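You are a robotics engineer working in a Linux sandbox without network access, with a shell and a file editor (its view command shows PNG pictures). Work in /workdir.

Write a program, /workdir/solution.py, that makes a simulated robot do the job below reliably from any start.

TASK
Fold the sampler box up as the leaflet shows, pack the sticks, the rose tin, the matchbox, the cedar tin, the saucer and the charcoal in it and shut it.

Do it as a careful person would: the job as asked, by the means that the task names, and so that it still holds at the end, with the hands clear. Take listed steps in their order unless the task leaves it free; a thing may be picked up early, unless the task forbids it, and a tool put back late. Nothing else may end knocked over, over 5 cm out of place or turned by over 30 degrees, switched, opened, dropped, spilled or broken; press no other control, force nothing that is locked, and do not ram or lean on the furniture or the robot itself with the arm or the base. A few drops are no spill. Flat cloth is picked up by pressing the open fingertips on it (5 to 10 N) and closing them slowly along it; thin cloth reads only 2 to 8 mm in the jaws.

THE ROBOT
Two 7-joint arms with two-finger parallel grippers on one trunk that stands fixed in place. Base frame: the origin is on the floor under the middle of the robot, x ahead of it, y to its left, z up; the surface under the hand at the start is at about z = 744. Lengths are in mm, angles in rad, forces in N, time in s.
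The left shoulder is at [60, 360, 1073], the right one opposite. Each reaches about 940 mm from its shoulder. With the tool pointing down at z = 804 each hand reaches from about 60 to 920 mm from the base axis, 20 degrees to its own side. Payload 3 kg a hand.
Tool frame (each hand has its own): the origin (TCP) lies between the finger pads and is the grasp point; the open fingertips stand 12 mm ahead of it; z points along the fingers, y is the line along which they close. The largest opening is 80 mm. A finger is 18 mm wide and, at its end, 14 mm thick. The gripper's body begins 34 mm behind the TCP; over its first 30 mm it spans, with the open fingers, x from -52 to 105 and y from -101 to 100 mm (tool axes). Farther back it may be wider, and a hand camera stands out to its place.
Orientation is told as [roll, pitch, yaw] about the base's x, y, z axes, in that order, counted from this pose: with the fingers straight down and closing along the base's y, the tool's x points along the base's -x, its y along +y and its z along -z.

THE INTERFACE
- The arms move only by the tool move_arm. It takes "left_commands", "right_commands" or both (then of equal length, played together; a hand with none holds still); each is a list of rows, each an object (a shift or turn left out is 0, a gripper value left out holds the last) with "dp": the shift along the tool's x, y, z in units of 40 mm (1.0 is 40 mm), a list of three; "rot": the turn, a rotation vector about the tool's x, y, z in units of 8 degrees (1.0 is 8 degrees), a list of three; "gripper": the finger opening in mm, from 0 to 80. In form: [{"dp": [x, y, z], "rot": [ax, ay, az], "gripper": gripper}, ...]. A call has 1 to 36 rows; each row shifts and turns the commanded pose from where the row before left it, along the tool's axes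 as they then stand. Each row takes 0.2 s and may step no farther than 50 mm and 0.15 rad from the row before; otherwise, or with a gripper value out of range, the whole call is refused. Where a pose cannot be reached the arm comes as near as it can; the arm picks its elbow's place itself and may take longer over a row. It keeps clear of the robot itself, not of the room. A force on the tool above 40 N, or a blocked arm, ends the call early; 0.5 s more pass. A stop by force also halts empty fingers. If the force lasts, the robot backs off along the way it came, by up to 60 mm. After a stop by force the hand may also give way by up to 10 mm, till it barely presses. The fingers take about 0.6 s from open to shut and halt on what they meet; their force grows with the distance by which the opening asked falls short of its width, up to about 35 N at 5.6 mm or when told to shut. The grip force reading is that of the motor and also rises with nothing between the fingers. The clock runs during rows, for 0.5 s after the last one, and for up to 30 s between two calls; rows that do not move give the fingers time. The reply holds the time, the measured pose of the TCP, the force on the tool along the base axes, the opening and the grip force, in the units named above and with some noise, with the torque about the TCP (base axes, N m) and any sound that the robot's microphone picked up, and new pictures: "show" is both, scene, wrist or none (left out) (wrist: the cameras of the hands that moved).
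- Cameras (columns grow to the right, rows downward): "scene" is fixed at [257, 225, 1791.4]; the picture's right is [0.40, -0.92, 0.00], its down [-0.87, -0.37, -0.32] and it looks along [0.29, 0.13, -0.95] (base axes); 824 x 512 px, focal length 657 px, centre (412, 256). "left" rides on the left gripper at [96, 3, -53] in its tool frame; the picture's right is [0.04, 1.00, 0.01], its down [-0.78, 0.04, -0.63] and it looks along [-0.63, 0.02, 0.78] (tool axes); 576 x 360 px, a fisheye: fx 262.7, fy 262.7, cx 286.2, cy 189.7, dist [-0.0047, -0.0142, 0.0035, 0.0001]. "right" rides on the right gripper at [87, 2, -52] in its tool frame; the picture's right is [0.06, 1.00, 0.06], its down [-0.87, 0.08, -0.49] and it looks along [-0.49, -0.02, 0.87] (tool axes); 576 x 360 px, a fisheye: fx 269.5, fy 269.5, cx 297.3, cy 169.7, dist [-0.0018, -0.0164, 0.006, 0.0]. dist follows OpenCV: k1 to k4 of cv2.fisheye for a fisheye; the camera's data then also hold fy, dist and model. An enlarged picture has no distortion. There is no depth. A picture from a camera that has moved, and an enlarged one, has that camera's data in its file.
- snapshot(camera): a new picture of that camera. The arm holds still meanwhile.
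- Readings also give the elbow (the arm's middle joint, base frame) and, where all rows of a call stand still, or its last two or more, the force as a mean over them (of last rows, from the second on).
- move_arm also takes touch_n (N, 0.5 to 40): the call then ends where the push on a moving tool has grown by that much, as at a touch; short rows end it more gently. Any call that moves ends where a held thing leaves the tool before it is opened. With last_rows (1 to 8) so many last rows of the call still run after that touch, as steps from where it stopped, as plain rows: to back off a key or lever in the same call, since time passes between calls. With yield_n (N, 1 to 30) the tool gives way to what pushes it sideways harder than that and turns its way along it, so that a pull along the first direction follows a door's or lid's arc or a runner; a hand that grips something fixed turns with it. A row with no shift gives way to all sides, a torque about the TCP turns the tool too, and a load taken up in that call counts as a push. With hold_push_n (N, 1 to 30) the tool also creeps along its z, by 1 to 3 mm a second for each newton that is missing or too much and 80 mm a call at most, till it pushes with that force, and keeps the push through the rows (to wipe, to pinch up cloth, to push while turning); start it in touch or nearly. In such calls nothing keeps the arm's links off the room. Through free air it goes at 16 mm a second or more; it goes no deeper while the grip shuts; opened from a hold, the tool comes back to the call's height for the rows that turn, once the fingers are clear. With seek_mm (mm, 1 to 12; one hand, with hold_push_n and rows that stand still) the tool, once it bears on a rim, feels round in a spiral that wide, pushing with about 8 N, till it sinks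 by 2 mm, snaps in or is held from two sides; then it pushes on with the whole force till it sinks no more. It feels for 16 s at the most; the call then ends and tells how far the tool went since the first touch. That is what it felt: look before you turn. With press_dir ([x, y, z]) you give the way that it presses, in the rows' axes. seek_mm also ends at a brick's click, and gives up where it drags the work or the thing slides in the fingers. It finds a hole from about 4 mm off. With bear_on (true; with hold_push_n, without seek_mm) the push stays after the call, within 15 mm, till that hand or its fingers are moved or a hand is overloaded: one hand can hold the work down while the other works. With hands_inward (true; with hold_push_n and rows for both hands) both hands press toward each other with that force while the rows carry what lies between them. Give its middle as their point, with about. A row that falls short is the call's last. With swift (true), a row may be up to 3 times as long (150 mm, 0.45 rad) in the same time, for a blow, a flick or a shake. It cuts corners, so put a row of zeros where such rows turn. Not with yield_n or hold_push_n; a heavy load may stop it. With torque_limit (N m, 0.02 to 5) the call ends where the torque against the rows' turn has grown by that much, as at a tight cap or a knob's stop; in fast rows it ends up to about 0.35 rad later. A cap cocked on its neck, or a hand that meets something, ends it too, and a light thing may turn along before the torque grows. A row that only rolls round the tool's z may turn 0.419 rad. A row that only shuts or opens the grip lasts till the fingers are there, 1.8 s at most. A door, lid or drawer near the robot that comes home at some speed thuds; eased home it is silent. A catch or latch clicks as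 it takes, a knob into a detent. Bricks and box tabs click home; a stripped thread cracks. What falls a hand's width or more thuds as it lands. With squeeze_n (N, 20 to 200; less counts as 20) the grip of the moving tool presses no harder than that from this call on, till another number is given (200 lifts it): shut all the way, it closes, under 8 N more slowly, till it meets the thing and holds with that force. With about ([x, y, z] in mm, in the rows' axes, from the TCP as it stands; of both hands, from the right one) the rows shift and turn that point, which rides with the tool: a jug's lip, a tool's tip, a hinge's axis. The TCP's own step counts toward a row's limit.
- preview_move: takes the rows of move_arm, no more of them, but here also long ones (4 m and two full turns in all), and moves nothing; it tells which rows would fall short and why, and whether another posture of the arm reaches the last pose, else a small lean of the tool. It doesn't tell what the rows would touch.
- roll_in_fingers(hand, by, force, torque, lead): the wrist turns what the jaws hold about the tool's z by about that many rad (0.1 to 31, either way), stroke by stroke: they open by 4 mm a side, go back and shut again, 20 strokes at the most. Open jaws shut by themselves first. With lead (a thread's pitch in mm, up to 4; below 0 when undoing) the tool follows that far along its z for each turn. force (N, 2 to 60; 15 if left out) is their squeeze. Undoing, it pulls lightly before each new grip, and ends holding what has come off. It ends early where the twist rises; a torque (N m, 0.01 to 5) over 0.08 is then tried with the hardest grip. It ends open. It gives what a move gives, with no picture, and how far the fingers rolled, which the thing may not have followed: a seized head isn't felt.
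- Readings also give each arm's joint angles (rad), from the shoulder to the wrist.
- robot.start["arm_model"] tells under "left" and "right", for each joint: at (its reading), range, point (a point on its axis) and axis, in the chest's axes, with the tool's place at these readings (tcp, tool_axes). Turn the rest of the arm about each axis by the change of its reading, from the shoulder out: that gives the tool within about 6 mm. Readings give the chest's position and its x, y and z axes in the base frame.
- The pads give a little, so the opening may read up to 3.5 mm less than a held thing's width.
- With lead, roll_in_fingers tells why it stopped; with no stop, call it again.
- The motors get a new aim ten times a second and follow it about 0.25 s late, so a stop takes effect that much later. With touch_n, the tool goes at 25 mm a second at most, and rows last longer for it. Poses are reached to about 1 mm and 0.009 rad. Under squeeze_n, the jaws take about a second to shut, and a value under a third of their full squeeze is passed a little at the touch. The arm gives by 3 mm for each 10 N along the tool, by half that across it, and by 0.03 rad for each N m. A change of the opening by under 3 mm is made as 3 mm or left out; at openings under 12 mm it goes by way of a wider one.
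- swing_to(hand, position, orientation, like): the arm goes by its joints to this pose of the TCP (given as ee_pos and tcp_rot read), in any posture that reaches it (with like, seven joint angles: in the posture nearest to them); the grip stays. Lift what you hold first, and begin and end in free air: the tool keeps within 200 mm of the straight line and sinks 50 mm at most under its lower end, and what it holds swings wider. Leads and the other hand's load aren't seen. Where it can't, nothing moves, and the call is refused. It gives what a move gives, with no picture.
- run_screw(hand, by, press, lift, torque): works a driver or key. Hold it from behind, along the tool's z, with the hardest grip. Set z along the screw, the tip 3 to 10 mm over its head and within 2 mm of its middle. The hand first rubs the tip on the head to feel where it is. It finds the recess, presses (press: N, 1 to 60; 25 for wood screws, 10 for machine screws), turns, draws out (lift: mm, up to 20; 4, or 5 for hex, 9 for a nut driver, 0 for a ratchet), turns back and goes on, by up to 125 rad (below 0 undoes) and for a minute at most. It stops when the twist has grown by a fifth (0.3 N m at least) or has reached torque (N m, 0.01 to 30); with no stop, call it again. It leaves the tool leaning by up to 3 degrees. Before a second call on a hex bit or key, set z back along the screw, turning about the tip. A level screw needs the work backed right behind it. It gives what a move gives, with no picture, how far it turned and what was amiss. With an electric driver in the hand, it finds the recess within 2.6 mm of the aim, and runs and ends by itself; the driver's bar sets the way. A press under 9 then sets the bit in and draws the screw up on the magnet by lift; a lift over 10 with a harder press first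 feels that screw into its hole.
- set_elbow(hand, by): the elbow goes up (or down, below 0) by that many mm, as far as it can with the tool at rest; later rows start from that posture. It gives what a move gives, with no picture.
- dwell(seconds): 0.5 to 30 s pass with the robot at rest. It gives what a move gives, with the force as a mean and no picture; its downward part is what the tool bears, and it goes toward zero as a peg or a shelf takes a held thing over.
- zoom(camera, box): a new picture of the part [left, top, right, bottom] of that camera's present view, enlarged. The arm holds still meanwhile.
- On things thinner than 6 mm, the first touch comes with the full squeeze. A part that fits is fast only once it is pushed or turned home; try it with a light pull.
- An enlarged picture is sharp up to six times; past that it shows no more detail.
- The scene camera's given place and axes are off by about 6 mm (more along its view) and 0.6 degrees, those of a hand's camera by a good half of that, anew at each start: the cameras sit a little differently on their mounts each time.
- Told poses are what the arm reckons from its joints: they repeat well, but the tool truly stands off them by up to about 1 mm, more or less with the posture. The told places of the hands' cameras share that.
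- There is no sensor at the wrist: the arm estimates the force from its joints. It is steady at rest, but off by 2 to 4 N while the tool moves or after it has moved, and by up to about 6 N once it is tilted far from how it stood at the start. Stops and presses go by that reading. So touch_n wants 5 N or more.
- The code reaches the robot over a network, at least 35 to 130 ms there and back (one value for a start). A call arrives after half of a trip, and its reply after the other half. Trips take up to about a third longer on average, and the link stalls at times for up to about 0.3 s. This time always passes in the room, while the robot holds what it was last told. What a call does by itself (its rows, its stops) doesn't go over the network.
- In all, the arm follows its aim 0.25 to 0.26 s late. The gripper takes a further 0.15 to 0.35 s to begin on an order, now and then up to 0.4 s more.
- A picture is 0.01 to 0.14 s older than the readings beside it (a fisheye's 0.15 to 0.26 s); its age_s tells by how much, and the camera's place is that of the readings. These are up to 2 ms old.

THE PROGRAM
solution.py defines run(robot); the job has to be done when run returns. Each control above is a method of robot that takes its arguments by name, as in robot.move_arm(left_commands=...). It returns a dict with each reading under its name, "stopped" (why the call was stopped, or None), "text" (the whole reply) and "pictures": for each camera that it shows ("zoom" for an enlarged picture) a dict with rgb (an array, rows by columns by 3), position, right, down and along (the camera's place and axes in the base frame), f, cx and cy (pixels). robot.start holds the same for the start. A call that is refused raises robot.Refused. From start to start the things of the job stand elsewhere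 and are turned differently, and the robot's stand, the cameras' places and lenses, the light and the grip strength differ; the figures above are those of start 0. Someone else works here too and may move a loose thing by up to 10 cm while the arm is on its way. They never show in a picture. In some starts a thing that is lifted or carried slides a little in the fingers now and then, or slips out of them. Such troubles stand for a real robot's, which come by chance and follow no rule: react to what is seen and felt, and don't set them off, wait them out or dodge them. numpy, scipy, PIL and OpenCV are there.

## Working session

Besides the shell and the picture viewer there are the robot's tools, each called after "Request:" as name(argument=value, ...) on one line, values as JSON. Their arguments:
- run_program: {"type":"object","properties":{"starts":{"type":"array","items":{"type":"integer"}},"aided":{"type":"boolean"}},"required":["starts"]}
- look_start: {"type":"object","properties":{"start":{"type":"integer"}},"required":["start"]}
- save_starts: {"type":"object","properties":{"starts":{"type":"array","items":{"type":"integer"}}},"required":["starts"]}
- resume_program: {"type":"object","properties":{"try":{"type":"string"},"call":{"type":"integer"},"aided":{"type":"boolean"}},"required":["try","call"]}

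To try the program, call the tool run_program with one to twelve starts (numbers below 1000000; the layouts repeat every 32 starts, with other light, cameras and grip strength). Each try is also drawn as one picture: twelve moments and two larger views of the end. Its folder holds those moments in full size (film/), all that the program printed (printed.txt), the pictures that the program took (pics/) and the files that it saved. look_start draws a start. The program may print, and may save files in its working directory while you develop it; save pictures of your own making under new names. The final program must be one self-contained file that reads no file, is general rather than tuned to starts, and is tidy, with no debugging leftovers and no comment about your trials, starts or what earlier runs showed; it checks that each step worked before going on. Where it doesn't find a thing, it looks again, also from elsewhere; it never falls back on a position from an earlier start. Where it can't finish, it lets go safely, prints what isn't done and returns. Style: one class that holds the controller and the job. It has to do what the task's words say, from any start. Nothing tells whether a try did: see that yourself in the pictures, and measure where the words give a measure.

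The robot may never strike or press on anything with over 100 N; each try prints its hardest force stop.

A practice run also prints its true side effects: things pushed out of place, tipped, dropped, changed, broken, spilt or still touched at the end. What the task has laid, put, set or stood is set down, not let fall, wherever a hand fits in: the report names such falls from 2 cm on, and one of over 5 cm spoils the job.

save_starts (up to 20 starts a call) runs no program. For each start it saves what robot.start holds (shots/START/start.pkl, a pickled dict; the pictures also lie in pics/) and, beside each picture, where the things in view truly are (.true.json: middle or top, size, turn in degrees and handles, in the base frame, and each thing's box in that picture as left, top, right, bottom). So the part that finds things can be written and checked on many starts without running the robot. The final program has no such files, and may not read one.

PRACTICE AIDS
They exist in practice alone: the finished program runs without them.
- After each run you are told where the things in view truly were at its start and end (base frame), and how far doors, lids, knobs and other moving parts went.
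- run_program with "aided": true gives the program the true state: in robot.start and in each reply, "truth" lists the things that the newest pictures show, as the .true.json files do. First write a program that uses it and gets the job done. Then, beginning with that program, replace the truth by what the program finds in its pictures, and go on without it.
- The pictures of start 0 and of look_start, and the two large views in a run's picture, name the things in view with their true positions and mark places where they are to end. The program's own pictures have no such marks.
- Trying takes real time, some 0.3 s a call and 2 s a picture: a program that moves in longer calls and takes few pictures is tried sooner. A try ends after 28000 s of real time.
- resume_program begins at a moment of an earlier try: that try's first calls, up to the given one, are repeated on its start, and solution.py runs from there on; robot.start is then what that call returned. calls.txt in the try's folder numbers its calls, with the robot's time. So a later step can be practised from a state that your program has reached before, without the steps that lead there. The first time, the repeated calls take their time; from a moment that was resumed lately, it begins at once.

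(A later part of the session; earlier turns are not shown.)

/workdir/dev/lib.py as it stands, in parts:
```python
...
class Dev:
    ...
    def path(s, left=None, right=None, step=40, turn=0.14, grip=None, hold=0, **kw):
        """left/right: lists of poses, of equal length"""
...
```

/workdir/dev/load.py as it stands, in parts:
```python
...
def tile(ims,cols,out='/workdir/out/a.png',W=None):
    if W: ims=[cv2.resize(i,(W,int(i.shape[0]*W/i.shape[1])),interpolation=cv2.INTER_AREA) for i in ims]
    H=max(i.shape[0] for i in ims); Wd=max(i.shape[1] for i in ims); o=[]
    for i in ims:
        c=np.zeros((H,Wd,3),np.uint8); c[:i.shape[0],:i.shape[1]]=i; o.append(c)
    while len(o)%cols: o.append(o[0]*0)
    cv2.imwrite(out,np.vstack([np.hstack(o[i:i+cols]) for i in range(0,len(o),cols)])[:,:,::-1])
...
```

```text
truly, at the start (base frame, mm): sampler box middle [532.0, -71.0, 739.0], turned -15.0 degrees; sticks middle [502.0, -562.0, 748.0], turned -30.0 degrees; sampler box inside top [532.0, -69.0, 741.0], turned -15.0 degrees; rose tin middle [621.0, -539.0, 749.0], turned 9.0 degrees; matchbox middle [434.0, -312.0, 746.0], turned 71.0 degrees; cedar tin middle [674.0, -407.0, 749.0], turned 176.0 degrees; saucer middle [564.0, -415.0, 746.0], turned -179.0 degrees; charcoal middle [598.0, -336.0, 748.0], turned -97.0 degrees; box leaflet middle [798.0, -91.0, 870.0], turned -97.0 degrees; sampler box right back ear middle [668.0, 7.0, 739.0], turned to 0.0 degrees (shut 90.0, open 0.0); sampler box right side middle [639.0, -100.0, 739.0], turned to 0.0 degrees (shut 90.0, open 0.0); sampler box back wall middle [561.0, 37.0, 739.0], turned to -0.0 degrees (shut 90.0, open 0.0); sampler box right lid wing middle [687.0, 115.0, 739.0], turned to 0.0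 degrees (shut 90.0, open 0.0); sampler box lid middle [589.0, 139.0, 739.0], turned to 0.0 degrees (shut 90.0, open 0.0); sampler box left back ear middle [454.0, 66.0, 739.0], turned to 0.0 degrees (shut 90.0, open 0.0); sampler box right front ear middle [609.0, -208.0, 739.0], turned to -0.0 degrees (shut 90.0, open 0.0)
truly, at the end (base frame, mm): sampler box middle [475.0, -115.0, 739.0], turned -5.0 degrees; sticks middle [470.0, -52.0, 751.0], turned -5.0 degrees; sampler box inside top [475.0, -113.0, 741.0], turned -5.0 degrees; rose tin middle [447.0, -155.0, 752.0], turned 26.0 degrees; matchbox middle [472.0, -97.0, 749.0], turned -95.0 degrees; cedar tin middle [522.0, -94.0, 752.0], turned -97.0 degrees; saucer middle [427.0, -107.0, 749.0], turned 94.0 degrees; charcoal middle [558.0, -251.0, 748.0], turned -79.0 degrees; sampler box right front ear middle [524.0, -203.0, 764.0], turned to 89.6 degrees (shut 90.0, open 0.0); sampler box wall top middle [467.0, -198.0, 788.0], turned to 88.1 degrees (shut 90.0, open 0.0); sampler box front wall middle [467.0, -201.0, 764.0], turned to 89.4 degrees (shut 90.0, open 0.0); sampler box inner wall middle [467.0, -194.0, 764.0], turned to 91.0 degrees (shut 90.0, open 0.0); sampler box right side middle [561.0, -123.0, 764.0], turned to 89.2 degrees (shut 90.0, open 0.0); sampler box right back ear middle [541.0, -37.0, 764.0], turned to 89.7 degrees (shut 90.0, open 0.0); sampler box left side middle [388.0, -107.0, 764.0], turned to 89.2 degrees (shut 90.0, open 0.0); sampler box left back ear middle [423.0, -27.0, 764.0], turned to 90.0 degrees (shut 90.0, open 0.0)
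truly, parts that move: sampler box right back ear turns from 90 (shut) to 0 (open) degrees: 0 at the start, -0.7 to 89.9 on the way, 89.7 at the end; sampler box right side turns from 90 (shut) to 0 (open) degrees: 0 at the start, 0 to 134.8 on the way, 89.2 at the end; sampler box back wall turns from 90 (shut) to 0 (open) degrees: -0 at the start, -2.6 to 86.5 on the way, 0.9 at the end; sampler box right lid wing turns from 90 (shut) to 0 (open) degrees: 0 at the start, 0 to 172 on the way, 94.3 at the end; sampler box lid turns from 90 (shut) to 0 (open) degrees: 0 at the start, -0.7 to 26.3 on the way, 3.7 at the end; sampler box left back ear turns from 90 (shut) to 0 (open) degrees: 0 at the start, 0 to 90.3 on the way, 90 at the end; sampler box right front ear turns from 90 (shut) to 0 (open) degrees: -0 at the start, -0.7 to 93.3 on the way, 89.6 at the end; sampler box left lid wing turns from 90 (shut) to 0 (open) degrees: 0 at the start, 0 to 172 on the way, 94 at the end
fold the far wing: stopped in row 3 (right hand): the force on the tool passed its limit at 40 N (the readings are from after the stop); the commanded pose is now the measured one
set the box ready: stopped in row 3 (right hand): the force on the tool passed its limit at 40 N (the readings are from after the stop); the commanded pose is now the measured one
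pack the charcoal: something slipped out of the fingers
pack the charcoal: the charcoal is not held by its middle
pack the charcoal: the charcoal is not held by its middle
pack the charcoal: the charcoal is not held by its middle
pack the charcoal: the charcoal is not held by its middle
Not done: pack the charcoal, shut the lid.

start 565: the program ran to its end; ended at 720 s after 461 calls; force stops 0; side effects: none; picture: runs/129_start565/film.png
truly, at the start (base frame, mm): sampler box middle [635.0, -20.0, 747.0], turned -4.0 degrees; sticks middle [550.0, -409.0, 756.0], turned -29.0 degrees; sampler box inside top [635.0, -18.0, 749.0], turned -4.0 degrees; rose tin middle [682.0, -443.0, 757.0], turned 38.0 degrees; matchbox middle [483.0, -472.0, 754.0], turned -109.0 degrees; cedar tin middle [712.0, -346.0, 757.0], turned 123.0 degrees; saucer middle [565.0, -300.0, 754.0], turned -157.0 degrees; charcoal middle [839.0, -440.0, 756.0], turned 105.0 degrees; sampler box left side middle [524.0, -12.0, 747.0], turned to 0.0 degrees (shut 90.0, open 0.0); sampler box left front ear middle [516.0, -124.0, 747.0], turned to -0.0 degrees (shut 90.0, open 0.0); sampler box left back ear middle [532.0, 99.0, 747.0], turned to 0.0 degrees (shut 90.0, open 0.0); sampler box front wall middle [627.0, -131.0, 747.0], turned to -0.0 degrees (shut 90.0, open 0.0); sampler box wall top middle [625.0, -158.0, 747.0], turned to -0.0 degrees (shut 90.0, open 0.0); sampler box inner wall middle [623.0, -186.0, 747.0], turned to 0.0 degrees (shut 90.0, open 0.0); sampler box back wall middle [643.0, 91.0, 747.0], turned to -0.0 degrees (shut 90.0, open 0.0); sampler box left lid wing middle [550.0, 208.0, 747.0], turned to 0.0 degrees (shut 90.0, open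 0.0)
truly, at the end (base frame, mm): sampler box inside top [553.0, -92.0, 749.0], turned -10.0 degrees; sampler box wall top middle [539.0, -176.0, 797.0], turned to 88.2 degrees (shut 90.0, open 0.0); sampler box left front ear middle [483.0, -166.0, 772.0], turned to 89.6 degrees (shut 90.0, open 0.0); sampler box front wall middle [539.0, -179.0, 772.0], turned to 89.4 degrees (shut 90.0, open 0.0); sampler box inner wall middle [540.0, -172.0, 773.0], turned to 91.0 degrees (shut 90.0, open 0.0); sampler box lid flap middle [540.0, -168.0, 770.0], turned to 85.0 degrees (shut 90.0, open 0.0); sampler box left side middle [468.0, -79.0, 772.0], turned to 89.6 degrees (shut 90.0, open 0.0); sampler box lid middle [554.0, -87.0, 793.0], turned to 94.7 degrees (shut 90.0, open 0.0); sampler box left lid wing middle [474.0, -75.0, 774.0], turned to 93.3 degrees (shut 90.0, open 0.0); green leaf bowl middle [625.0, 468.0, 761.0], turned -119.0 degrees; sampler box right side middle [639.0, -108.0, 772.0], turned to 89.6 degrees (shut 90.0, open 0.0); sampler box left back ear middle [509.0, -1.0, 772.0], turned to 89.5 degrees (shut 90.0, open 0.0); sampler box back wall middle [568.0, -7.0, 772.0], turned to 87.6 degrees (shut 90.0, open 0.0); yellow leaf bowl middle [717.0, 453.0, 761.0], turned -84.0 degrees
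truly, parts that move: sampler box left side turns from 90 (shut) to 0 (open) degrees: 0 at the start, 0 to 132.2 on the way, 89.6 at the end; sampler box left front ear turns from 90 (shut) to 0 (open) degrees: -0 at the start, -0 to 107.4 on the way, 89.6 at the end; sampler box left back ear turns from 90 (shut) to 0 (open) degrees: 0 at the start, 0 to 90.1 on the way, 89.5 at the end; sampler box front wall turns from 90 (shut) to 0 (open) degrees: -0 at the start, -0.1 to 91 on the way, 89.4 at the end; sampler box wall top turns from 90 (shut) to 0 (open) degrees: -0 at the start, -0 to 98.9 on the way, 88.2 at the end; sampler box inner wall turns from 90 (shut) to 0 (open) degrees: 0 at the start, 0 to 101.9 on the way, 91 at the end; sampler box back wall turns from 90 (shut) to 0 (open) degrees: -0 at the start, -2.4 to 90.5 on the way, 87.6 at the end; sampler box left lid wing turns from 90 (shut) to 0 (open) degrees: 0 at the start, 0 to 172 on the way, 93.3 at the end

start 570: the program ran to its end; ended at 881 s after 567 calls; force stops 1, the hardest at 40 N; side effects: none; picture: runs/129_start570/film.png
truly, at the start (base frame, mm): sampler box middle [436.0, 41.0, 749.0], turned 2.0 degrees; sticks middle [384.0, -363.0, 757.0], turned -40.0 degrees; sampler box inside top [436.0, 42.0, 750.0], turned 2.0 degrees; rose tin middle [510.0, -340.0, 758.0], turned -89.0 degrees; matchbox middle [466.0, -223.0, 755.0], turned 39.0 degrees; cedar tin middle [555.0, -204.0, 758.0], turned 1.0 degrees; saucer middle [597.0, -314.0, 755.0], turned 170.0 degrees; charcoal middle [370.0, -209.0, 757.0], turned -75.0 degrees; box leaflet middle [707.0, 50.0, 880.0], turned -89.0 degrees; sampler box right side middle [547.0, 44.0, 749.0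], turned to 0.0 degrees (shut 90.0, open 0.0); sampler box right back ear middle [543.0, 155.0, 749.0], turned to 0.0 degrees (shut 90.0, open 0.0); sampler box right front ear middle [550.0, -68.0, 749.0], turned to -0.0 degrees (shut 90.0, open 0.0); sampler box back wall middle [432.0, 152.0, 749.0], turned to -0.0 degrees (shut 90.0, open 0.0); sampler box front wall middle [439.0, -70.0, 749.0], turned to -0.0 degrees (shut 90.0, open 0.0); sampler box wall top middle [440.0, -98.0, 749.0], turned to -0.0 degrees (shut 90.0, open 0.0); sampler box left side middle [325.0, 37.0, 749.0], turned to 0.0 degrees (shut 90.0, open 0.0)
truly, at the end (base frame, mm): sampler box inside top [490.0, -9.0, 750.0], turned 1.0 degrees; yellow leaf bowl middle [404.0, 562.0, 762.0], turned -19.0 degrees; green leaf bowl middle [326.0, 515.0, 762.0], turned -55.0 degrees; pink leaf bowl middle [548.0, 500.0, 762.0], turned -134.0 degrees; sampler box wall top middle [492.0, -94.0, 798.0], turned to 87.9 degrees (shut 90.0, open 0.0); sampler box left front ear middle [434.0, -95.0, 773.0], turned to 89.6 degrees (shut 90.0, open 0.0); sampler box front wall middle [492.0, -98.0, 773.0], turned to 89.4 degrees (shut 90.0, open 0.0); sampler box inner wall middle [492.0, -91.0, 774.0], turned to 91.3 degrees (shut 90.0, open 0.0); sampler box lid middle [490.0, -4.0, 794.0], turned to 94.7 degrees (shut 90.0, open 0.0); sampler box left side middle [404.0, -12.0, 773.0], turned to 89.6 degrees (shut 90.0, open 0.0); sampler box left lid wing middle [409.0, -8.0, 775.0], turned to 93.3 degrees (shut 90.0, open 0.0); burner leaflet middle [692.0, 730.0, 880.0], turned -89.0 degrees; sampler box right side middle [577.0, -10.0, 773.0], turned to 89.6 degrees (shut 90.0, open 0.0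); sampler box left back ear middle [430.0, 72.0, 773.0], turned to 89.6 degrees (shut 90.0, open 0.0); sampler box back wall middle [489.0, 77.0, 773.0], turned to 87.6 degrees (shut 90.0, open 0.0)
truly, parts that move: sampler box right side turns from 90 (shut) to 0 (open) degrees: 0 at the start, 0 to 134.2 on the way, 89.6 at the end; sampler box right back ear turns from 90 (shut) to 0 (open) degrees: 0 at the start, -0.1 to 90 on the way, 89.6 at the end; sampler box right front ear turns from 90 (shut) to 0 (open) degrees: -0 at the start, -0.2 to 102.7 on the way, 89.6 at the end; sampler box back wall turns from 90 (shut) to 0 (open) degrees: -0 at the start, -2.5 to 90.5 on the way, 87.6 at the end; sampler box front wall turns from 90 (shut) to 0 (open) degrees: -0 at the start, -0 to 91.1 on the way, 89.4 at the end; sampler box wall top turns from 90 (shut) to 0 (open) degrees: -0 at the start, -0.1 to 99.1 on the way, 87.9 at the end; sampler box left side turns from 90 (shut) to 0 (open) degrees: 0 at the start, 0 to 133.7 on the way, 89.6 at the end; sampler box lid turns from 90 (shut) to 0 (open) degrees: 0 at the start, -0.6 to 94.7 on the way, 94.7 at the end
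raise the near side: stopped in row 7 (left hand): the force on the tool passed its limit at 40 N (the readings are from after the stop); the commanded pose is now the measured one
pack the saucer: something slipped out of the fingers

start 572: the program ran to its end; ended at 754 s after 510 calls; force stops 0; side effects: none; picture: runs/129_start572/film.png
truly, at the start (base frame, mm): sampler box middle [526.0, 90.0, 740.0], turned 30.0 degrees; sticks middle [530.0, -243.0, 748.0], turned -42.0 degrees; sampler box inside top [525.0, 91.0, 741.0], turned 30.0 degrees; rose tin middle [712.0, -206.0, 749.0], turned 84.0 degrees; matchbox middle [831.0, -215.0, 746.0], turned -134.0 degrees; cedar tin middle [522.0, -323.0, 749.0], turned 15.0 degrees; saucer middle [487.0, -129.0, 746.0], turned 50.0 degrees; charcoal middle [647.0, -372.0, 748.0], turned 66.0 degrees; sampler box front wall middle [581.0, -7.0, 740.0], turned to -0.0 degrees (shut 90.0, open 0.0); sampler box wall top middle [595.0, -31.0, 740.0], turned to -0.0 degrees (shut 90.0, open 0.0); sampler box left side middle [430.0, 35.0, 740.0], turned to 0.0 degrees (shut 90.0, open 0.0); sampler box left front ear middle [485.0, -63.0, 740.0], turned to -0.0 degrees (shut 90.0, open 0.0); sampler box right side middle [623.0, 145.0, 740.0], turned to 0.0 degrees (shut 90.0, open 0.0); sampler box inner wall middle [608.0, -55.0, 740.0], turned to -0.0 degrees (shut 90.0, open 0.0); sampler box right front ear middle [678.0, 47.0, 740.0], turned to -0.0 degrees (shut 90.0, open 0.0); sampler box back wall middle [471.0, 186.0, 740.0], turned to -0.0 degrees (shut 90.0, open 0.0)
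truly, at the end (base frame, mm): sampler box inside top [533.0, 28.0, 741.0], turned 12.0 degrees; green leaf bowl middle [364.0, 559.0, 753.0], turned -99.0 degrees; yellow leaf bowl middle [456.0, 576.0, 753.0], turned -64.0 degrees; pink leaf bowl middle [539.0, 593.0, 753.0], turned -114.0 degrees; sampler box left front ear middle [494.0, -67.0, 764.0], turned to 89.6 degrees (shut 90.0, open 0.0); sampler box wall top middle [550.0, -55.0, 789.0], turned to 87.6 degrees (shut 90.0, open 0.0); sampler box front wall middle [551.0, -58.0, 764.0], turned to 89.4 degrees (shut 90.0, open 0.0); sampler box inner wall middle [550.0, -51.0, 765.0], turned to 91.5 degrees (shut 90.0, open 0.0); sampler box left side middle [448.0, 9.0, 764.0], turned to 89.6 degrees (shut 90.0, open 0.0); sampler box left lid wing middle [453.0, 15.0, 766.0], turned to 93.8 degrees (shut 90.0, open 0.0); burner leaflet middle [665.0, 790.0, 871.0], turned -79.0 degrees; sampler box lid middle [532.0, 34.0, 785.0], turned to 94.7 degrees (shut 90.0, open 0.0); sampler box right side middle [618.0, 45.0, 764.0], turned to 89.6 degrees (shut 90.0, open 0.0); sampler box left back ear middle [458.0, 96.0, 764.0], turned to 89.6 degrees (shut 90.0, open 0.0)
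truly, parts that move: sampler box front wall turns from 90 (shut) to 0 (open) degrees: -0 at the start, -0.9 to 90.6 on the way, 89.4 at the end; sampler box wall top turns from 90 (shut) to 0 (open) degrees: -0 at the start, -1.3 to 98.9 on the way, 87.6 at the end; sampler box left side turns from 90 (shut) to 0 (open) degrees: 0 at the start, 0 to 133.2 on the way, 89.6 at the end; sampler box left front ear turns from 90 (shut) to 0 (open) degrees: -0 at the start, -0 to 106.8 on the way, 89.6 at the end; sampler box right side turns from 90 (shut) to 0 (open) degrees: 0 at the start, 0 to 131.6 on the way, 89.6 at the end; sampler box inner wall turns from 90 (shut) to 0 (open) degrees: -0 at the start, -1.4 to 108.5 on the way, 91.5 at the end; sampler box right front ear turns from 90 (shut) to 0 (open) degrees: -0 at the start, -0 to 90.8 on the way, 89.6 at the end; sampler box back wall turns from 90 (shut) to 0 (open) degrees: -0 at the start, -2.4 to 90.5 on the way, 87.6 at the end
pack the sticks: a finger met something beside the sticks

start 573: the program ran to its end; ended at 706 s after 476 calls; force stops 0; side effects: none; picture: runs/129_start573/film.png
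truly, at the start (base frame, mm): sampler box middle [599.0, 104.0, 741.0], turned 1.0 degrees; sticks middle [500.0, -322.0, 749.0], turned 76.0 degrees; sampler box inside top [599.0, 106.0, 742.0], turned 1.0 degrees; rose tin middle [665.0, -247.0, 750.0], turned 126.0 degrees; matchbox middle [631.0, -160.0, 747.0], turned -161.0 degrees; cedar tin middle [601.0, -444.0, 750.0], turned -141.0 degrees; saucer middle [660.0, -328.0, 748.0], turned -27.0 degrees; charcoal middle [600.0, -288.0, 749.0], turned 71.0 degrees; sampler box left side middle [488.0, 101.0, 741.0], turned to 0.0 degrees (shut 90.0, open 0.0); sampler box back wall middle [597.0, 215.0, 741.0], turned to -0.0 degrees (shut 90.0, open 0.0); sampler box left back ear middle [486.0, 212.0, 741.0], turned to 0.0 degrees (shut 90.0, open 0.0); sampler box front wall middle [602.0, -7.0, 741.0], turned to -0.0 degrees (shut 90.0, open 0.0); sampler box left front ear middle [491.0, -11.0, 741.0], turned to -0.0 degrees (shut 90.0, open 0.0); sampler box right side middle [711.0, 107.0, 741.0], turned to 0.0 degrees (shut 90.0, open 0.0); sampler box wall top middle [603.0, -35.0, 741.0], turned to -0.0 degrees (shut 90.0, open 0.0); sampler box right back ear middle [708.0, 217.0, 741.0], turned to 0.0 degrees (shut 90.0, open 0.0)
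truly, at the end (base frame, mm): sampler box inside top [524.0, -25.0, 742.0], turned -7.0 degrees; sampler box wall top middle [514.0, -109.0, 790.0], turned to 87.2 degrees (shut 90.0, open 0.0); green leaf bowl middle [564.0, 523.0, 754.0], turned -116.0 degrees; sampler box left front ear middle [457.0, -102.0, 766.0], turned to 89.6 degrees (shut 90.0, open 0.0); sampler box front wall middle [513.0, -113.0, 766.0], turned to 89.4 degrees (shut 90.0, open 0.0); sampler box inner wall middle [514.0, -105.0, 766.0], turned to 92.0 degrees (shut 90.0, open 0.0); sampler box lid flap middle [515.0, -101.0, 763.0], turned to 85.0 degrees (shut 90.0, open 0.0); sampler box lid middle [525.0, -19.0, 787.0], turned to 94.7 degrees (shut 90.0, open 0.0); yellow leaf bowl middle [656.0, 513.0, 754.0], turned -81.0 degrees; sampler box left side middle [438.0, -16.0, 766.0], turned to 89.6 degrees (shut 90.0, open 0.0); sampler box left lid wing middle [444.0, -12.0, 767.0], turned to 93.1 degrees (shut 90.0, open 0.0); sampler box right side middle [610.0, -37.0, 766.0], turned to 89.6 degrees (shut 90.0, open 0.0); blue pond dish middle [710.0, 678.0, 754.0], turned -96.0 degrees; pink leaf bowl middle [741.0, 505.0, 754.0], turned -131.0 degrees; sampler box left back ear middle [475.0, 64.0, 766.0], turned to 89.6 degrees (shut 90.0, open 0.0); sampler box back wall middle [534.0, 61.0, 766.0], turned to 87.6 degrees (shut 90.0, open 0.0)
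truly, parts that move: sampler box left side turns from 90 (shut) to 0 (open) degrees: 0 at the start, 0 to 133.5 on the way, 89.6 at the end; sampler box back wall turns from 90 (shut) to 0 (open) degrees: -0 at the start, -2.5 to 90.5 on the way, 87.6 at the end; sampler box left back ear turns from 90 (shut) to 0 (open) degrees: 0 at the start, 0 to 90.4 on the way, 89.6 at the end; sampler box front wall turns from 90 (shut) to 0 (open) degrees: -0 at the start, -0.1 to 90.8 on the way, 89.4 at the end; sampler box left front ear turns from 90 (shut) to 0 (open) degrees: -0 at the start, -0.1 to 107.7 on the way, 89.6 at the end; sampler box right side turns from 90 (shut) to 0 (open) degrees: 0 at the start, 0 to 135 on the way, 89.6 at the end; sampler box wall top turns from 90 (shut) to 0 (open) degrees: -0 at the start, -0.1 to 98.9 on the way, 87.2 at the end; sampler box right back ear turns from 90 (shut) to 0 (open) degrees: 0 at the start, -0.9 to 90.4 on the way, 89.6 at the end

start 575: the program ran to its end; ended at 780 s after 507 calls; force stops 0; side effects: none; picture: runs/129_start575/film.png
truly, at the start (base frame, mm): sampler box middle [558.0, 35.0, 732.0], turned 5.0 degrees; sticks middle [722.0, -431.0, 740.0], turned -89.0 degrees; sampler box inside top [558.0, 37.0, 733.0], turned 5.0 degrees; rose tin middle [697.0, -252.0, 741.0], turned -107.0 degrees; matchbox middle [615.0, -384.0, 738.0], turned -23.0 degrees; cedar tin middle [830.0, -192.0, 741.0], turned 98.0 degrees; saucer middle [598.0, -236.0, 739.0], turned 111.0 degrees; charcoal middle [814.0, -331.0, 740.0], turned 55.0 degrees; sampler box left side middle [447.0, 26.0, 732.0], turned to 0.0 degrees (shut 90.0, open 0.0); sampler box left back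 ear middle [438.0, 136.0, 732.0], turned to 0.0 degrees (shut 90.0, open 0.0); sampler box back wall middle [549.0, 146.0, 732.0], turned to -0.0 degrees (shut 90.0, open 0.0); sampler box left front ear middle [457.0, -86.0, 732.0], turned to -0.0 degrees (shut 90.0, open 0.0); sampler box front wall middle [568.0, -76.0, 732.0], turned to -0.0 degrees (shut 90.0, open 0.0); sampler box wall top middle [570.0, -103.0, 732.0], turned to -0.0 degrees (shut 90.0, open 0.0); sampler box right side middle [669.0, 45.0, 732.0], turned to 0.0 degrees (shut 90.0, open 0.0); sampler box inner wall middle [572.0, -131.0, 732.0], turned to 0.0 degrees (shut 90.0, open 0.0)
truly, at the end (base frame, mm): sampler box middle [553.0, -22.0, 732.0], turned 8.0 degrees; sampler box inside top [553.0, -20.0, 733.0], turned 8.0 degrees; sampler box left front ear middle [508.0, -112.0, 757.0], turned to 89.6 degrees (shut 90.0, open 0.0); sampler box wall top middle [565.0, -105.0, 781.0], turned to 89.4 degrees (shut 90.0, open 0.0); sampler box front wall middle [565.0, -108.0, 757.0], turned to 89.4 degrees (shut 90.0, open 0.0); sampler box inner wall middle [564.0, -101.0, 757.0], turned to 89.8 degrees (shut 90.0, open 0.0); sampler box left side middle [467.0, -33.0, 757.0], turned to 89.6 degrees (shut 90.0, open 0.0); sampler box left lid wing middle [472.0, -28.0, 758.0], turned to 93.1 degrees (shut 90.0, open 0.0); sampler box lid middle [552.0, -15.0, 778.0], turned to 94.7 degrees (shut 90.0, open 0.0); sampler box right side middle [639.0, -10.0, 757.0], turned to 89.6 degrees (shut 90.0, open 0.0); sampler box left back ear middle [484.0, 53.0, 757.0], turned to 89.5 degrees (shut 90.0, open 0.0); burner leaflet middle [739.0, 757.0, 863.0], turned -82.0 degrees; sampler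 box back wall middle [542.0, 65.0, 757.0], turned to 87.6 degrees (shut 90.0, open 0.0)
truly, parts that move: sampler box left side turns from 90 (shut) to 0 (open) degrees: 0 at the start, 0 to 132.8 on the way, 89.6 at the end; sampler box left back ear turns from 90 (shut) to 0 (open) degrees: 0 at the start, 0 to 90.1 on the way, 89.5 at the end; sampler box back wall turns from 90 (shut) to 0 (open) degrees: -0 at the start, -2.4 to 90.5 on the way, 87.6 at the end; sampler box left front ear turns from 90 (shut) to 0 (open) degrees: -0 at the start, -0 to 108.9 on the way, 89.6 at the end; sampler box front wall turns from 90 (shut) to 0 (open) degrees: -0 at the start, -0 to 90.9 on the way, 89.4 at the end; sampler box wall top turns from 90 (shut) to 0 (open) degrees: -0 at the start, -0 to 98.9 on the way, 89.4 at the end; sampler box right side turns from 90 (shut) to 0 (open) degrees: 0 at the start, 0 to 134.2 on the way, 89.6 at the end; sampler box inner wall turns from 90 (shut) to 0 (open) degrees: 0 at the start, 0 to 107.6 on the way, 89.8 at the end
pack the sticks: something slipped out of the fingers
pack the cedar tin: something slipped out of the fingers
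```

```bash
cd /workdir
grep -n "dwell" runs/129_start555/calls.txt | cut -d: -f2 | tr '\n' ';'; echo; grep "dwell" runs/129_start563/calls.txt | tr '\n' ';'; echo
cat > dev/pics.py <<'EOF'
# pics.py RUN FROM TO [cols]: tiles the program's pictures
from load import *
run,a,b=sys.argv[1],int(sys.argv[2]),int(sys.argv[3]); ims=[]
for f in sorted(glob.glob('/workdir/runs/%s/pics/*_right.png'%run)):
    n=int(os.path.basename(f).split('_')[0])
    if a<=n<=b: im=cv2.imread(f)[:,:,::-1].copy(); cv2.putText(im,str(n),(4,34),0,1.2,(255,255,0),3); ims.append(im)
c=int(sys.argv[4]) if len(sys.argv)>4 else 5; tile(ims,c,W=1500//c); print(len(ims))
EOF
ls runs/129_start555/pics | grep png | sed 's/.png//; s/_right/r/; s/_left/l/; s/_scene/s/' | tail -90 | tr '\n' ' '; cat runs/129_start555/pics/$(ls runs/129_start555/pics | grep json | tail -1) | tr -d ' \n' | cut -c1-500
```

```text
6 8.8 s dwell;11 15.4 s dwell;16 22.3 s dwell;21 29.4 s dwell;375 551.8 s dwell;
6 11.0 s dwell;11 18.1 s dwell;16 26.2 s dwell;21 33.9 s dwell;231 386.8 s dwell;306 495.4 s dwell;460 734.4 s dwell;487 792.7 s dwell;515 854.9 s dwell;543 916.8 s dwell;571 978.4 s dwell;
184r 191l 192r 217l 218r 228l 229r 238l 239r 246l 250l 251r 258l 262l 263r 272l 273r 277l 278r 283l 284r 289l 293l 294r 310l 314l 315r 331l 335l 336r 349l 353l 354r 358l 359r 366r 369r 372r 376r 378r 380r 389r 390r 395r 399r 401r 404r 415r 428l 429r 433r 436r 439r 444r 448r 450r 452r 460r 461r 465r 470r 474r 476r 478r 486r 487r 492r 497r 499r 501r 512r 516r 518r 520r 529r 530r 534r 538r 540r 542r 550r 551r 558l 559r 567l 568r 573l 574r 582l 583r {"position":[558.8,-263.1,788.9],"right":[-0.9943,0.0125,-0.1056],"down":[-0.1019,0.1724,0.9798],"along":[0.0305,0.985,-0.1701],"f":272.2,"cx":292.6,"cy":173.3,"fy":272.2,"dist":[0.0036,-0.0151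,0.0027,-0.0002],"model":"fisheye","age_s":0.18}
```

```bash
cd /workdir; sed -n '345,410p' runs/129_start555/calls.txt | sed 's/ s move_arm/m/; s/ s snapshot/P/; s/ s swing_to/S/' | tr '\n' ';'; cd dev; python3 pics.py 129_start555 395 465 4
```

```text
345 509.0m;346 509.1P;347 509.2P;348 511.1m;349 514.4S;350 516.3m;351 518.2m;352 518.2P;353 519.8m;354 521.8m;355 524.0m;356 524.0P;357 525.5m;358 525.5P;359 529.4m;360 529.4P;361 530.4m;362 532.3m;363 533.3m;364 535.4m;365 536.8m;366 538.0m;367 539.1m;368 540.6m;369 544.3S;370 545.5m;371 545.5P;372 547.1m;373 549.1m;374 550.2m;375 551.8 s dwell;376 553.5m;377 554.5m;378 557.1S;379 558.3m;380 559.6m;381 561.5S;382 562.8m;383 562.9P;384 563.0P;385 571.6S;386 574.7S;387 575.7m;388 575.7P;389 578.5S;390 579.4m;391 579.5P;392 582.2S;393 583.2m;394 583.2P;395 595.5S;396 596.5m;397 597.7m;398 597.7P;399 599.5m;400 601.2m;401 602.8m;402 602.8P;403 604.4m;404 604.4P;405 609.6m;406 609.7P;407 611.0m;408 613.0m;409 614.2m;410 616.2m;16
```

View /workdir/out/a.png

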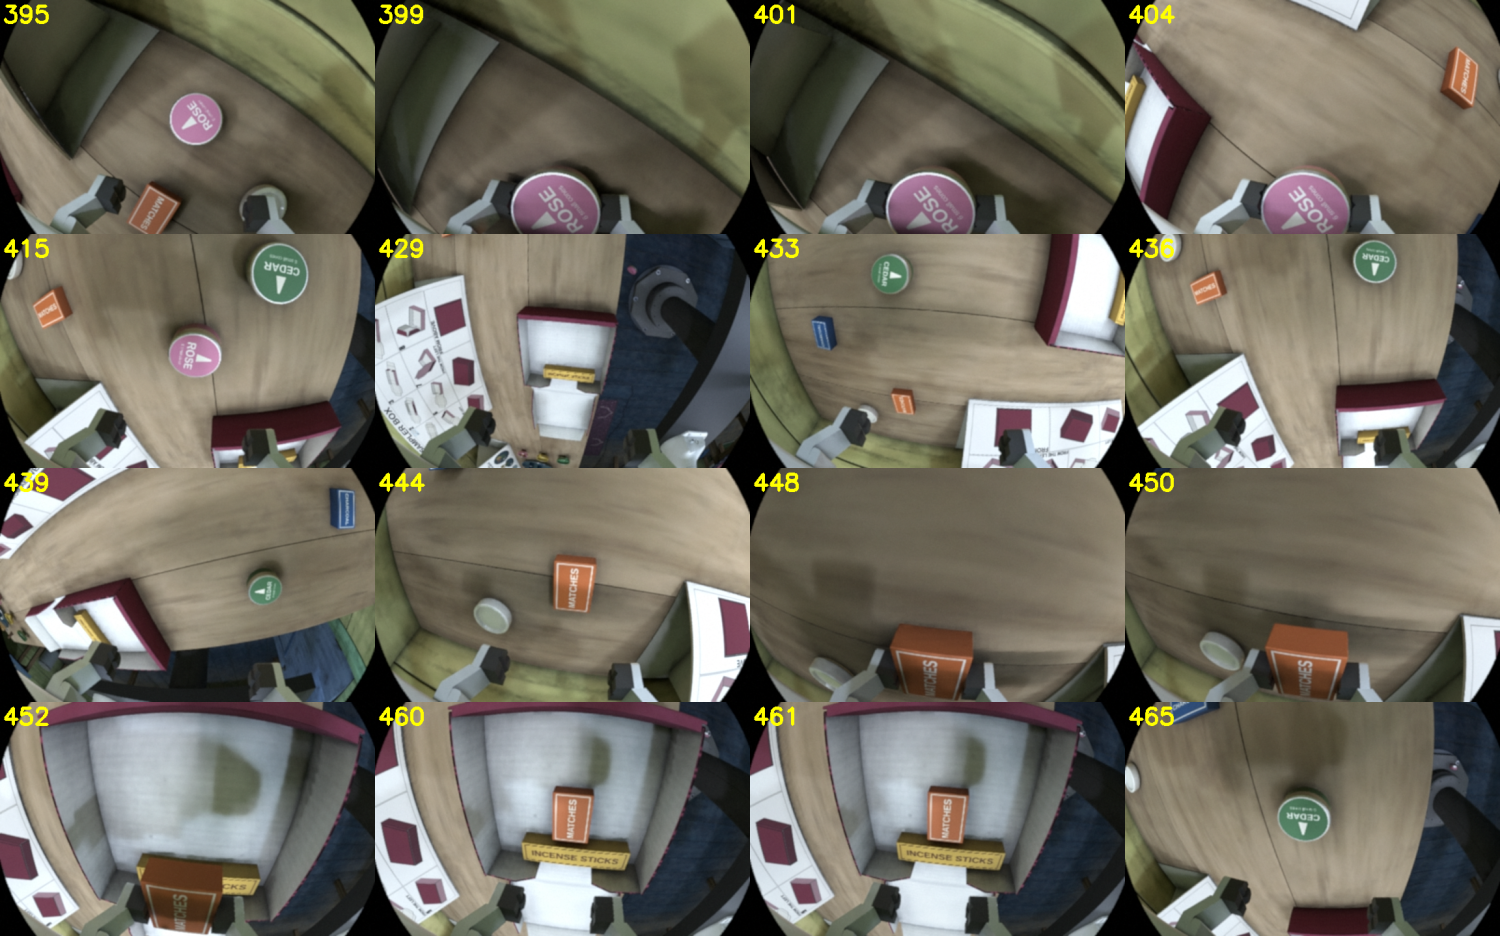

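```bash
cd /workdir
cat > dev/probe.py <<'EOF'
def run(robot):
    s=robot.start
    print([l for l in s['text'].split('\n') if not l.startswith(('left','chest'))])
    r=robot.snapshot(camera='right')
    print([(t['name'],t['centre'],t['yaw'],t['tilt']) for t in r.get('truth',[]) if not t['name'].startswith('sampler box ') and 'leaf' not in t['name']])
    robot.snapshot(camera='scene'); robot.snapshot(camera='left')
EOF
cp dev/probe.py solution.py
```

```text
(no output)
```

Request:
resume_program(try="129_start555", call=373, aided=true)

```text
start 555: the program ran to its end; ended at 549 s after 3 calls; force stops 0; side effects: the hand isn't clear of sampler rose; picture: runs/130_start555/film.png
truly, at the start (base frame, mm): sampler box middle [621.0, -12.0, 734.0], turned -3.0 degrees; sticks middle [783.0, -223.0, 742.0], turned -158.0 degrees; sampler box inside top [621.0, -11.0, 735.0], turned -3.0 degrees; rose tin middle [922.0, -255.0, 743.0], turned 74.0 degrees; matchbox middle [822.0, -276.0, 740.0], turned -173.0 degrees; cedar tin middle [622.0, -259.0, 743.0], turned -8.0 degrees; saucer middle [890.0, -363.0, 740.0], turned 156.0 degrees; charcoal middle [698.0, -417.0, 742.0], turned 179.0 degrees; sampler box left back ear middle [516.0, 104.0, 734.0], turned to 0.0 degrees (shut 90.0, open 0.0); sampler box back wall middle [627.0, 99.0, 734.0], turned to -0.0 degrees (shut 90.0, open 0.0); sampler box left front ear middle [505.0, -119.0, 734.0], turned to -0.0 degrees (shut 90.0, open 0.0); sampler box left lid wing middle [531.0, 213.0, 734.0], turned to 0.0 degrees (shut 90.0, open 0.0); sampler box lid middle [632.0, 205.0, 734.0], turned to 0.0 degrees (shut 90.0, open 0.0); sampler box inner wall middle [613.0,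 -179.0, 734.0], turned to 0.0 degrees (shut 90.0, open 0.0); sampler box left side middle [510.0, -7.0, 734.0], turned to 0.0 degrees (shut 90.0, open 0.0); sampler box wall top middle [615.0, -151.0, 734.0], turned to -0.0 degrees (shut 90.0, open 0.0)
truly, at the end (base frame, mm): sampler box middle [553.0, -18.0, 734.0], turned 3.0 degrees; sticks middle [540.0, 43.0, 745.0], turned -177.0 degrees; sampler box inside top [553.0, -16.0, 735.0], turned 3.0 degrees; rose tin middle [656.0, -212.0, 743.0], turned 74.0 degrees; matchbox middle [822.0, -276.0, 740.0], turned -173.0 degrees; cedar tin middle [584.0, -281.0, 743.0], turned -8.0 degrees; saucer middle [890.0, -363.0, 740.0], turned 156.0 degrees; sampler box right front ear middle [615.0, -98.0, 759.0], turned to 89.6 degrees (shut 90.0, open 0.0); sampler box front wall middle [558.0, -105.0, 758.0], turned to 89.4 degrees (shut 90.0, open 0.0); sampler box inner wall middle [557.0, -98.0, 759.0], turned to 90.8 degrees (shut 90.0, open 0.0); sampler box wall top middle [557.0, -101.0, 783.0], turned to 88.3 degrees (shut 90.0, open 0.0); sampler box right side middle [640.0, -14.0, 758.0], turned to 89.2 degrees (shut 90.0, open 0.0); green leaf bowl middle [506.0, 536.0, 747.0], turned -107.0 degrees; sampler box left side middle [466.0, -22.0, 758.0], turned to 89.2 degrees (shut 90.0, open 0.0); sampler box right back ear middle [608.0, 68.0, 758.0], turned to 90.1 degrees (shut 90.0, open 0.0); yellow leaf bowl middle [600.0, 541.0, 747.0], turned -72.0 degrees
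truly, parts that move: sampler box left back ear turns from 90 (shut) to 0 (open) degrees: 0 at the start, -0.1 to 91.6 on the way, 91.5 at the end; sampler box back wall turns from 90 (shut) to 0 (open) degrees: -0 at the start, -2.4 to 87.6 on the way, 1.1 at the end; sampler box left front ear turns from 90 (shut) to 0 (open) degrees: -0 at the start, -0.1 to 108.1 on the way, 89.6 at the end; sampler box left lid wing turns from 90 (shut) to 0 (open) degrees: 0 at the start, 0 to 172 on the way, 94.3 at the end; sampler box lid turns from 90 (shut) to 0 (open) degrees: 0 at the start, -1.1 to 14 on the way, -0.1 at the end; sampler box inner wall turns from 90 (shut) to 0 (open) degrees: 0 at the start, 0 to 108.7 on the way, 90.8 at the end; sampler box left side turns from 90 (shut) to 0 (open) degrees: 0 at the start, 0 to 133.4 on the way, 89.2 at the end; sampler box wall top turns from 90 (shut) to 0 (open) degrees: -0 at the start, -0.1 to 99 on the way, 88.3 at the end
['time: 549.1', 'right_ee_pos: [656.6, -212.5, 749.0]', 'right_tcp_rot: [0.002, -0.004, 1.407]', 'right_wrist_force: [0.4, 0.0, 0.3]', 'right_ft_torque: [-0.11, -0.08, -0.09]', 'right_grip_width: 72.1', 'right_finger_force: 0.1', 'right_joint angles: [-0.031, 0.752, 0.264, 1.908, -0.356, 0.527, -0.934]', 'right_elbow: [335.0, -347.1, 1248.9]', "right joints allow a turn about the tool's z of: [3.84, -3.142]"]
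[('sampler box', [553.0, -18.0, 734.0], 3.0, 0), ('sticks', [540.0, 43.0, 745.0], -177.0, 0), ('rose tin', [656.0, -212.0, 743.0], 74.0, 0), ('matchbox', [822.0, -276.0, 740.0], -173.0, 0), ('cedar tin', [584.0, -281.0, 743.0], -8.0, 0), ('saucer', [890.0, -363.0, 740.0], 156.0, 0), ('charcoal', [698.0, -417.0, 742.0], 179.0, 0)]
```

Request:
resume_program(try="129_start555", call=374, aided=true)

```text
start 555: the program ran to its end; ended at 550 s after 3 calls; force stops 1, the hardest at 40 N; side effects: sampler rose is still touched; picture: runs/131_start555/film.png
truly, at the start (base frame, mm): sampler box middle [621.0, -12.0, 734.0], turned -3.0 degrees; sticks middle [783.0, -223.0, 742.0], turned -158.0 degrees; sampler box inside top [621.0, -11.0, 735.0], turned -3.0 degrees; rose tin middle [922.0, -255.0, 743.0], turned 74.0 degrees; matchbox middle [822.0, -276.0, 740.0], turned -173.0 degrees; cedar tin middle [622.0, -259.0, 743.0], turned -8.0 degrees; saucer middle [890.0, -363.0, 740.0], turned 156.0 degrees; charcoal middle [698.0, -417.0, 742.0], turned 179.0 degrees; sampler box left back ear middle [516.0, 104.0, 734.0], turned to 0.0 degrees (shut 90.0, open 0.0); sampler box back wall middle [627.0, 99.0, 734.0], turned to -0.0 degrees (shut 90.0, open 0.0); sampler box left front ear middle [505.0, -119.0, 734.0], turned to -0.0 degrees (shut 90.0, open 0.0); sampler box left lid wing middle [531.0, 213.0, 734.0], turned to 0.0 degrees (shut 90.0, open 0.0); sampler box lid middle [632.0, 205.0, 734.0], turned to 0.0 degrees (shut 90.0, open 0.0); sampler box inner wall middle [613.0, -179.0, 734.0], turned to 0.0 degrees (shut 90.0, open 0.0); sampler box left side middle [510.0, -7.0, 734.0], turned to 0.0 degrees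 (shut 90.0, open 0.0); sampler box wall top middle [615.0, -151.0, 734.0], turned to -0.0 degrees (shut 90.0, open 0.0)
truly, at the end (base frame, mm): sampler box middle [553.0, -18.0, 734.0], turned 3.0 degrees; sticks middle [540.0, 43.0, 745.0], turned -177.0 degrees; sampler box inside top [553.0, -16.0, 735.0], turned 3.0 degrees; rose tin middle [656.0, -212.0, 743.0], turned 74.0 degrees; matchbox middle [822.0, -276.0, 740.0], turned -173.0 degrees; cedar tin middle [584.0, -281.0, 743.0], turned -8.0 degrees; saucer middle [890.0, -363.0, 740.0], turned 156.0 degrees; sampler box front wall middle [558.0, -105.0, 758.0], turned to 89.4 degrees (shut 90.0, open 0.0); sampler box inner wall middle [557.0, -98.0, 759.0], turned to 90.8 degrees (shut 90.0, open 0.0); sampler box wall top middle [557.0, -101.0, 783.0], turned to 88.3 degrees (shut 90.0, open 0.0); sampler box right side middle [640.0, -14.0, 758.0], turned to 89.2 degrees (shut 90.0, open 0.0); green leaf bowl middle [506.0, 536.0, 747.0], turned -107.0 degrees; sampler box left side middle [466.0, -22.0, 758.0], turned to 89.2 degrees (shut 90.0, open 0.0); sampler box right back ear middle [608.0, 68.0, 758.0], turned to 90.1 degrees (shut 90.0, open 0.0); yellow leaf bowl middle [600.0, 541.0, 747.0], turned -72.0 degrees; sampler box left back ear middle [490.0, 61.0, 758.0], turned to 91.5 degrees (shut 90.0, open 0.0)
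truly, parts that move: sampler box left back ear turns from 90 (shut) to 0 (open) degrees: 0 at the start, 0 to 91.5 on the way, 91.5 at the end; sampler box back wall turns from 90 (shut) to 0 (open) degrees: -0 at the start, -0 to -0 on the way, -0 at the end; sampler box left front ear turns from 90 (shut) to 0 (open) degrees: -0 at the start, -0 to -0 on the way, -0 at the end; sampler box left lid wing turns from 90 (shut) to 0 (open) degrees: 0 at the start, 0 to 0 on the way, 0 at the end; sampler box lid turns from 90 (shut) to 0 (open) degrees: 0 at the start, 0 to 0 on the way, 0 at the end; sampler box inner wall turns from 90 (shut) to 0 (open) degrees: 0 at the start, 0 to 90.8 on the way, 90.8 at the end; sampler box left side turns from 90 (shut) to 0 (open) degrees: 0 at the start, 0 to 89.2 on the way, 89.2 at the end; sampler box wall top turns from 90 (shut) to 0 (open) degrees: -0 at the start, -0 to 88.3 on the way, 88.3 at the end
['time: 550.2', 'right_ee_pos: [656.5, -212.6, 749.4]', 'right_tcp_rot: [0.003, -0.003, 1.409]', 'right_wrist_force: [0.6, -0.2, -0.5]', 'right_mean force: [0.05, -0.1, 1.31]', 'right_ft_torque: [-0.18, -0.03, -0.04]', 'right_grip_width: 47.2', 'right_finger_force: 21.2', 'right_joint angles: [-0.033, 0.752, 0.265, 1.908, -0.354, 0.531, -0.935]', 'right_elbow: [334.9, -348.1, 1248.9]', "right joints allow a turn about the tool's z of: [3.84, -3.142]", 'stops so far: 1, the hardest at 40 N', 'stopped in row 1 (right hand): the force on the tool passed its limit at 40 N (the readings are from after the stop); the commanded pose is now the measured one']
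[('sampler box', [553.0, -18.0, 734.0], 3.0, 0), ('sticks', [540.0, 43.0, 745.0], -177.0, 0), ('rose tin', [656.0, -212.0, 743.0], 74.0, 0), ('matchbox', [822.0, -276.0, 740.0], -173.0, 0), ('cedar tin', [584.0, -281.0, 743.0], -8.0, 0), ('saucer', [890.0, -363.0, 740.0], 156.0, 0), ('charcoal', [698.0, -417.0, 742.0], 179.0, 0)]
```

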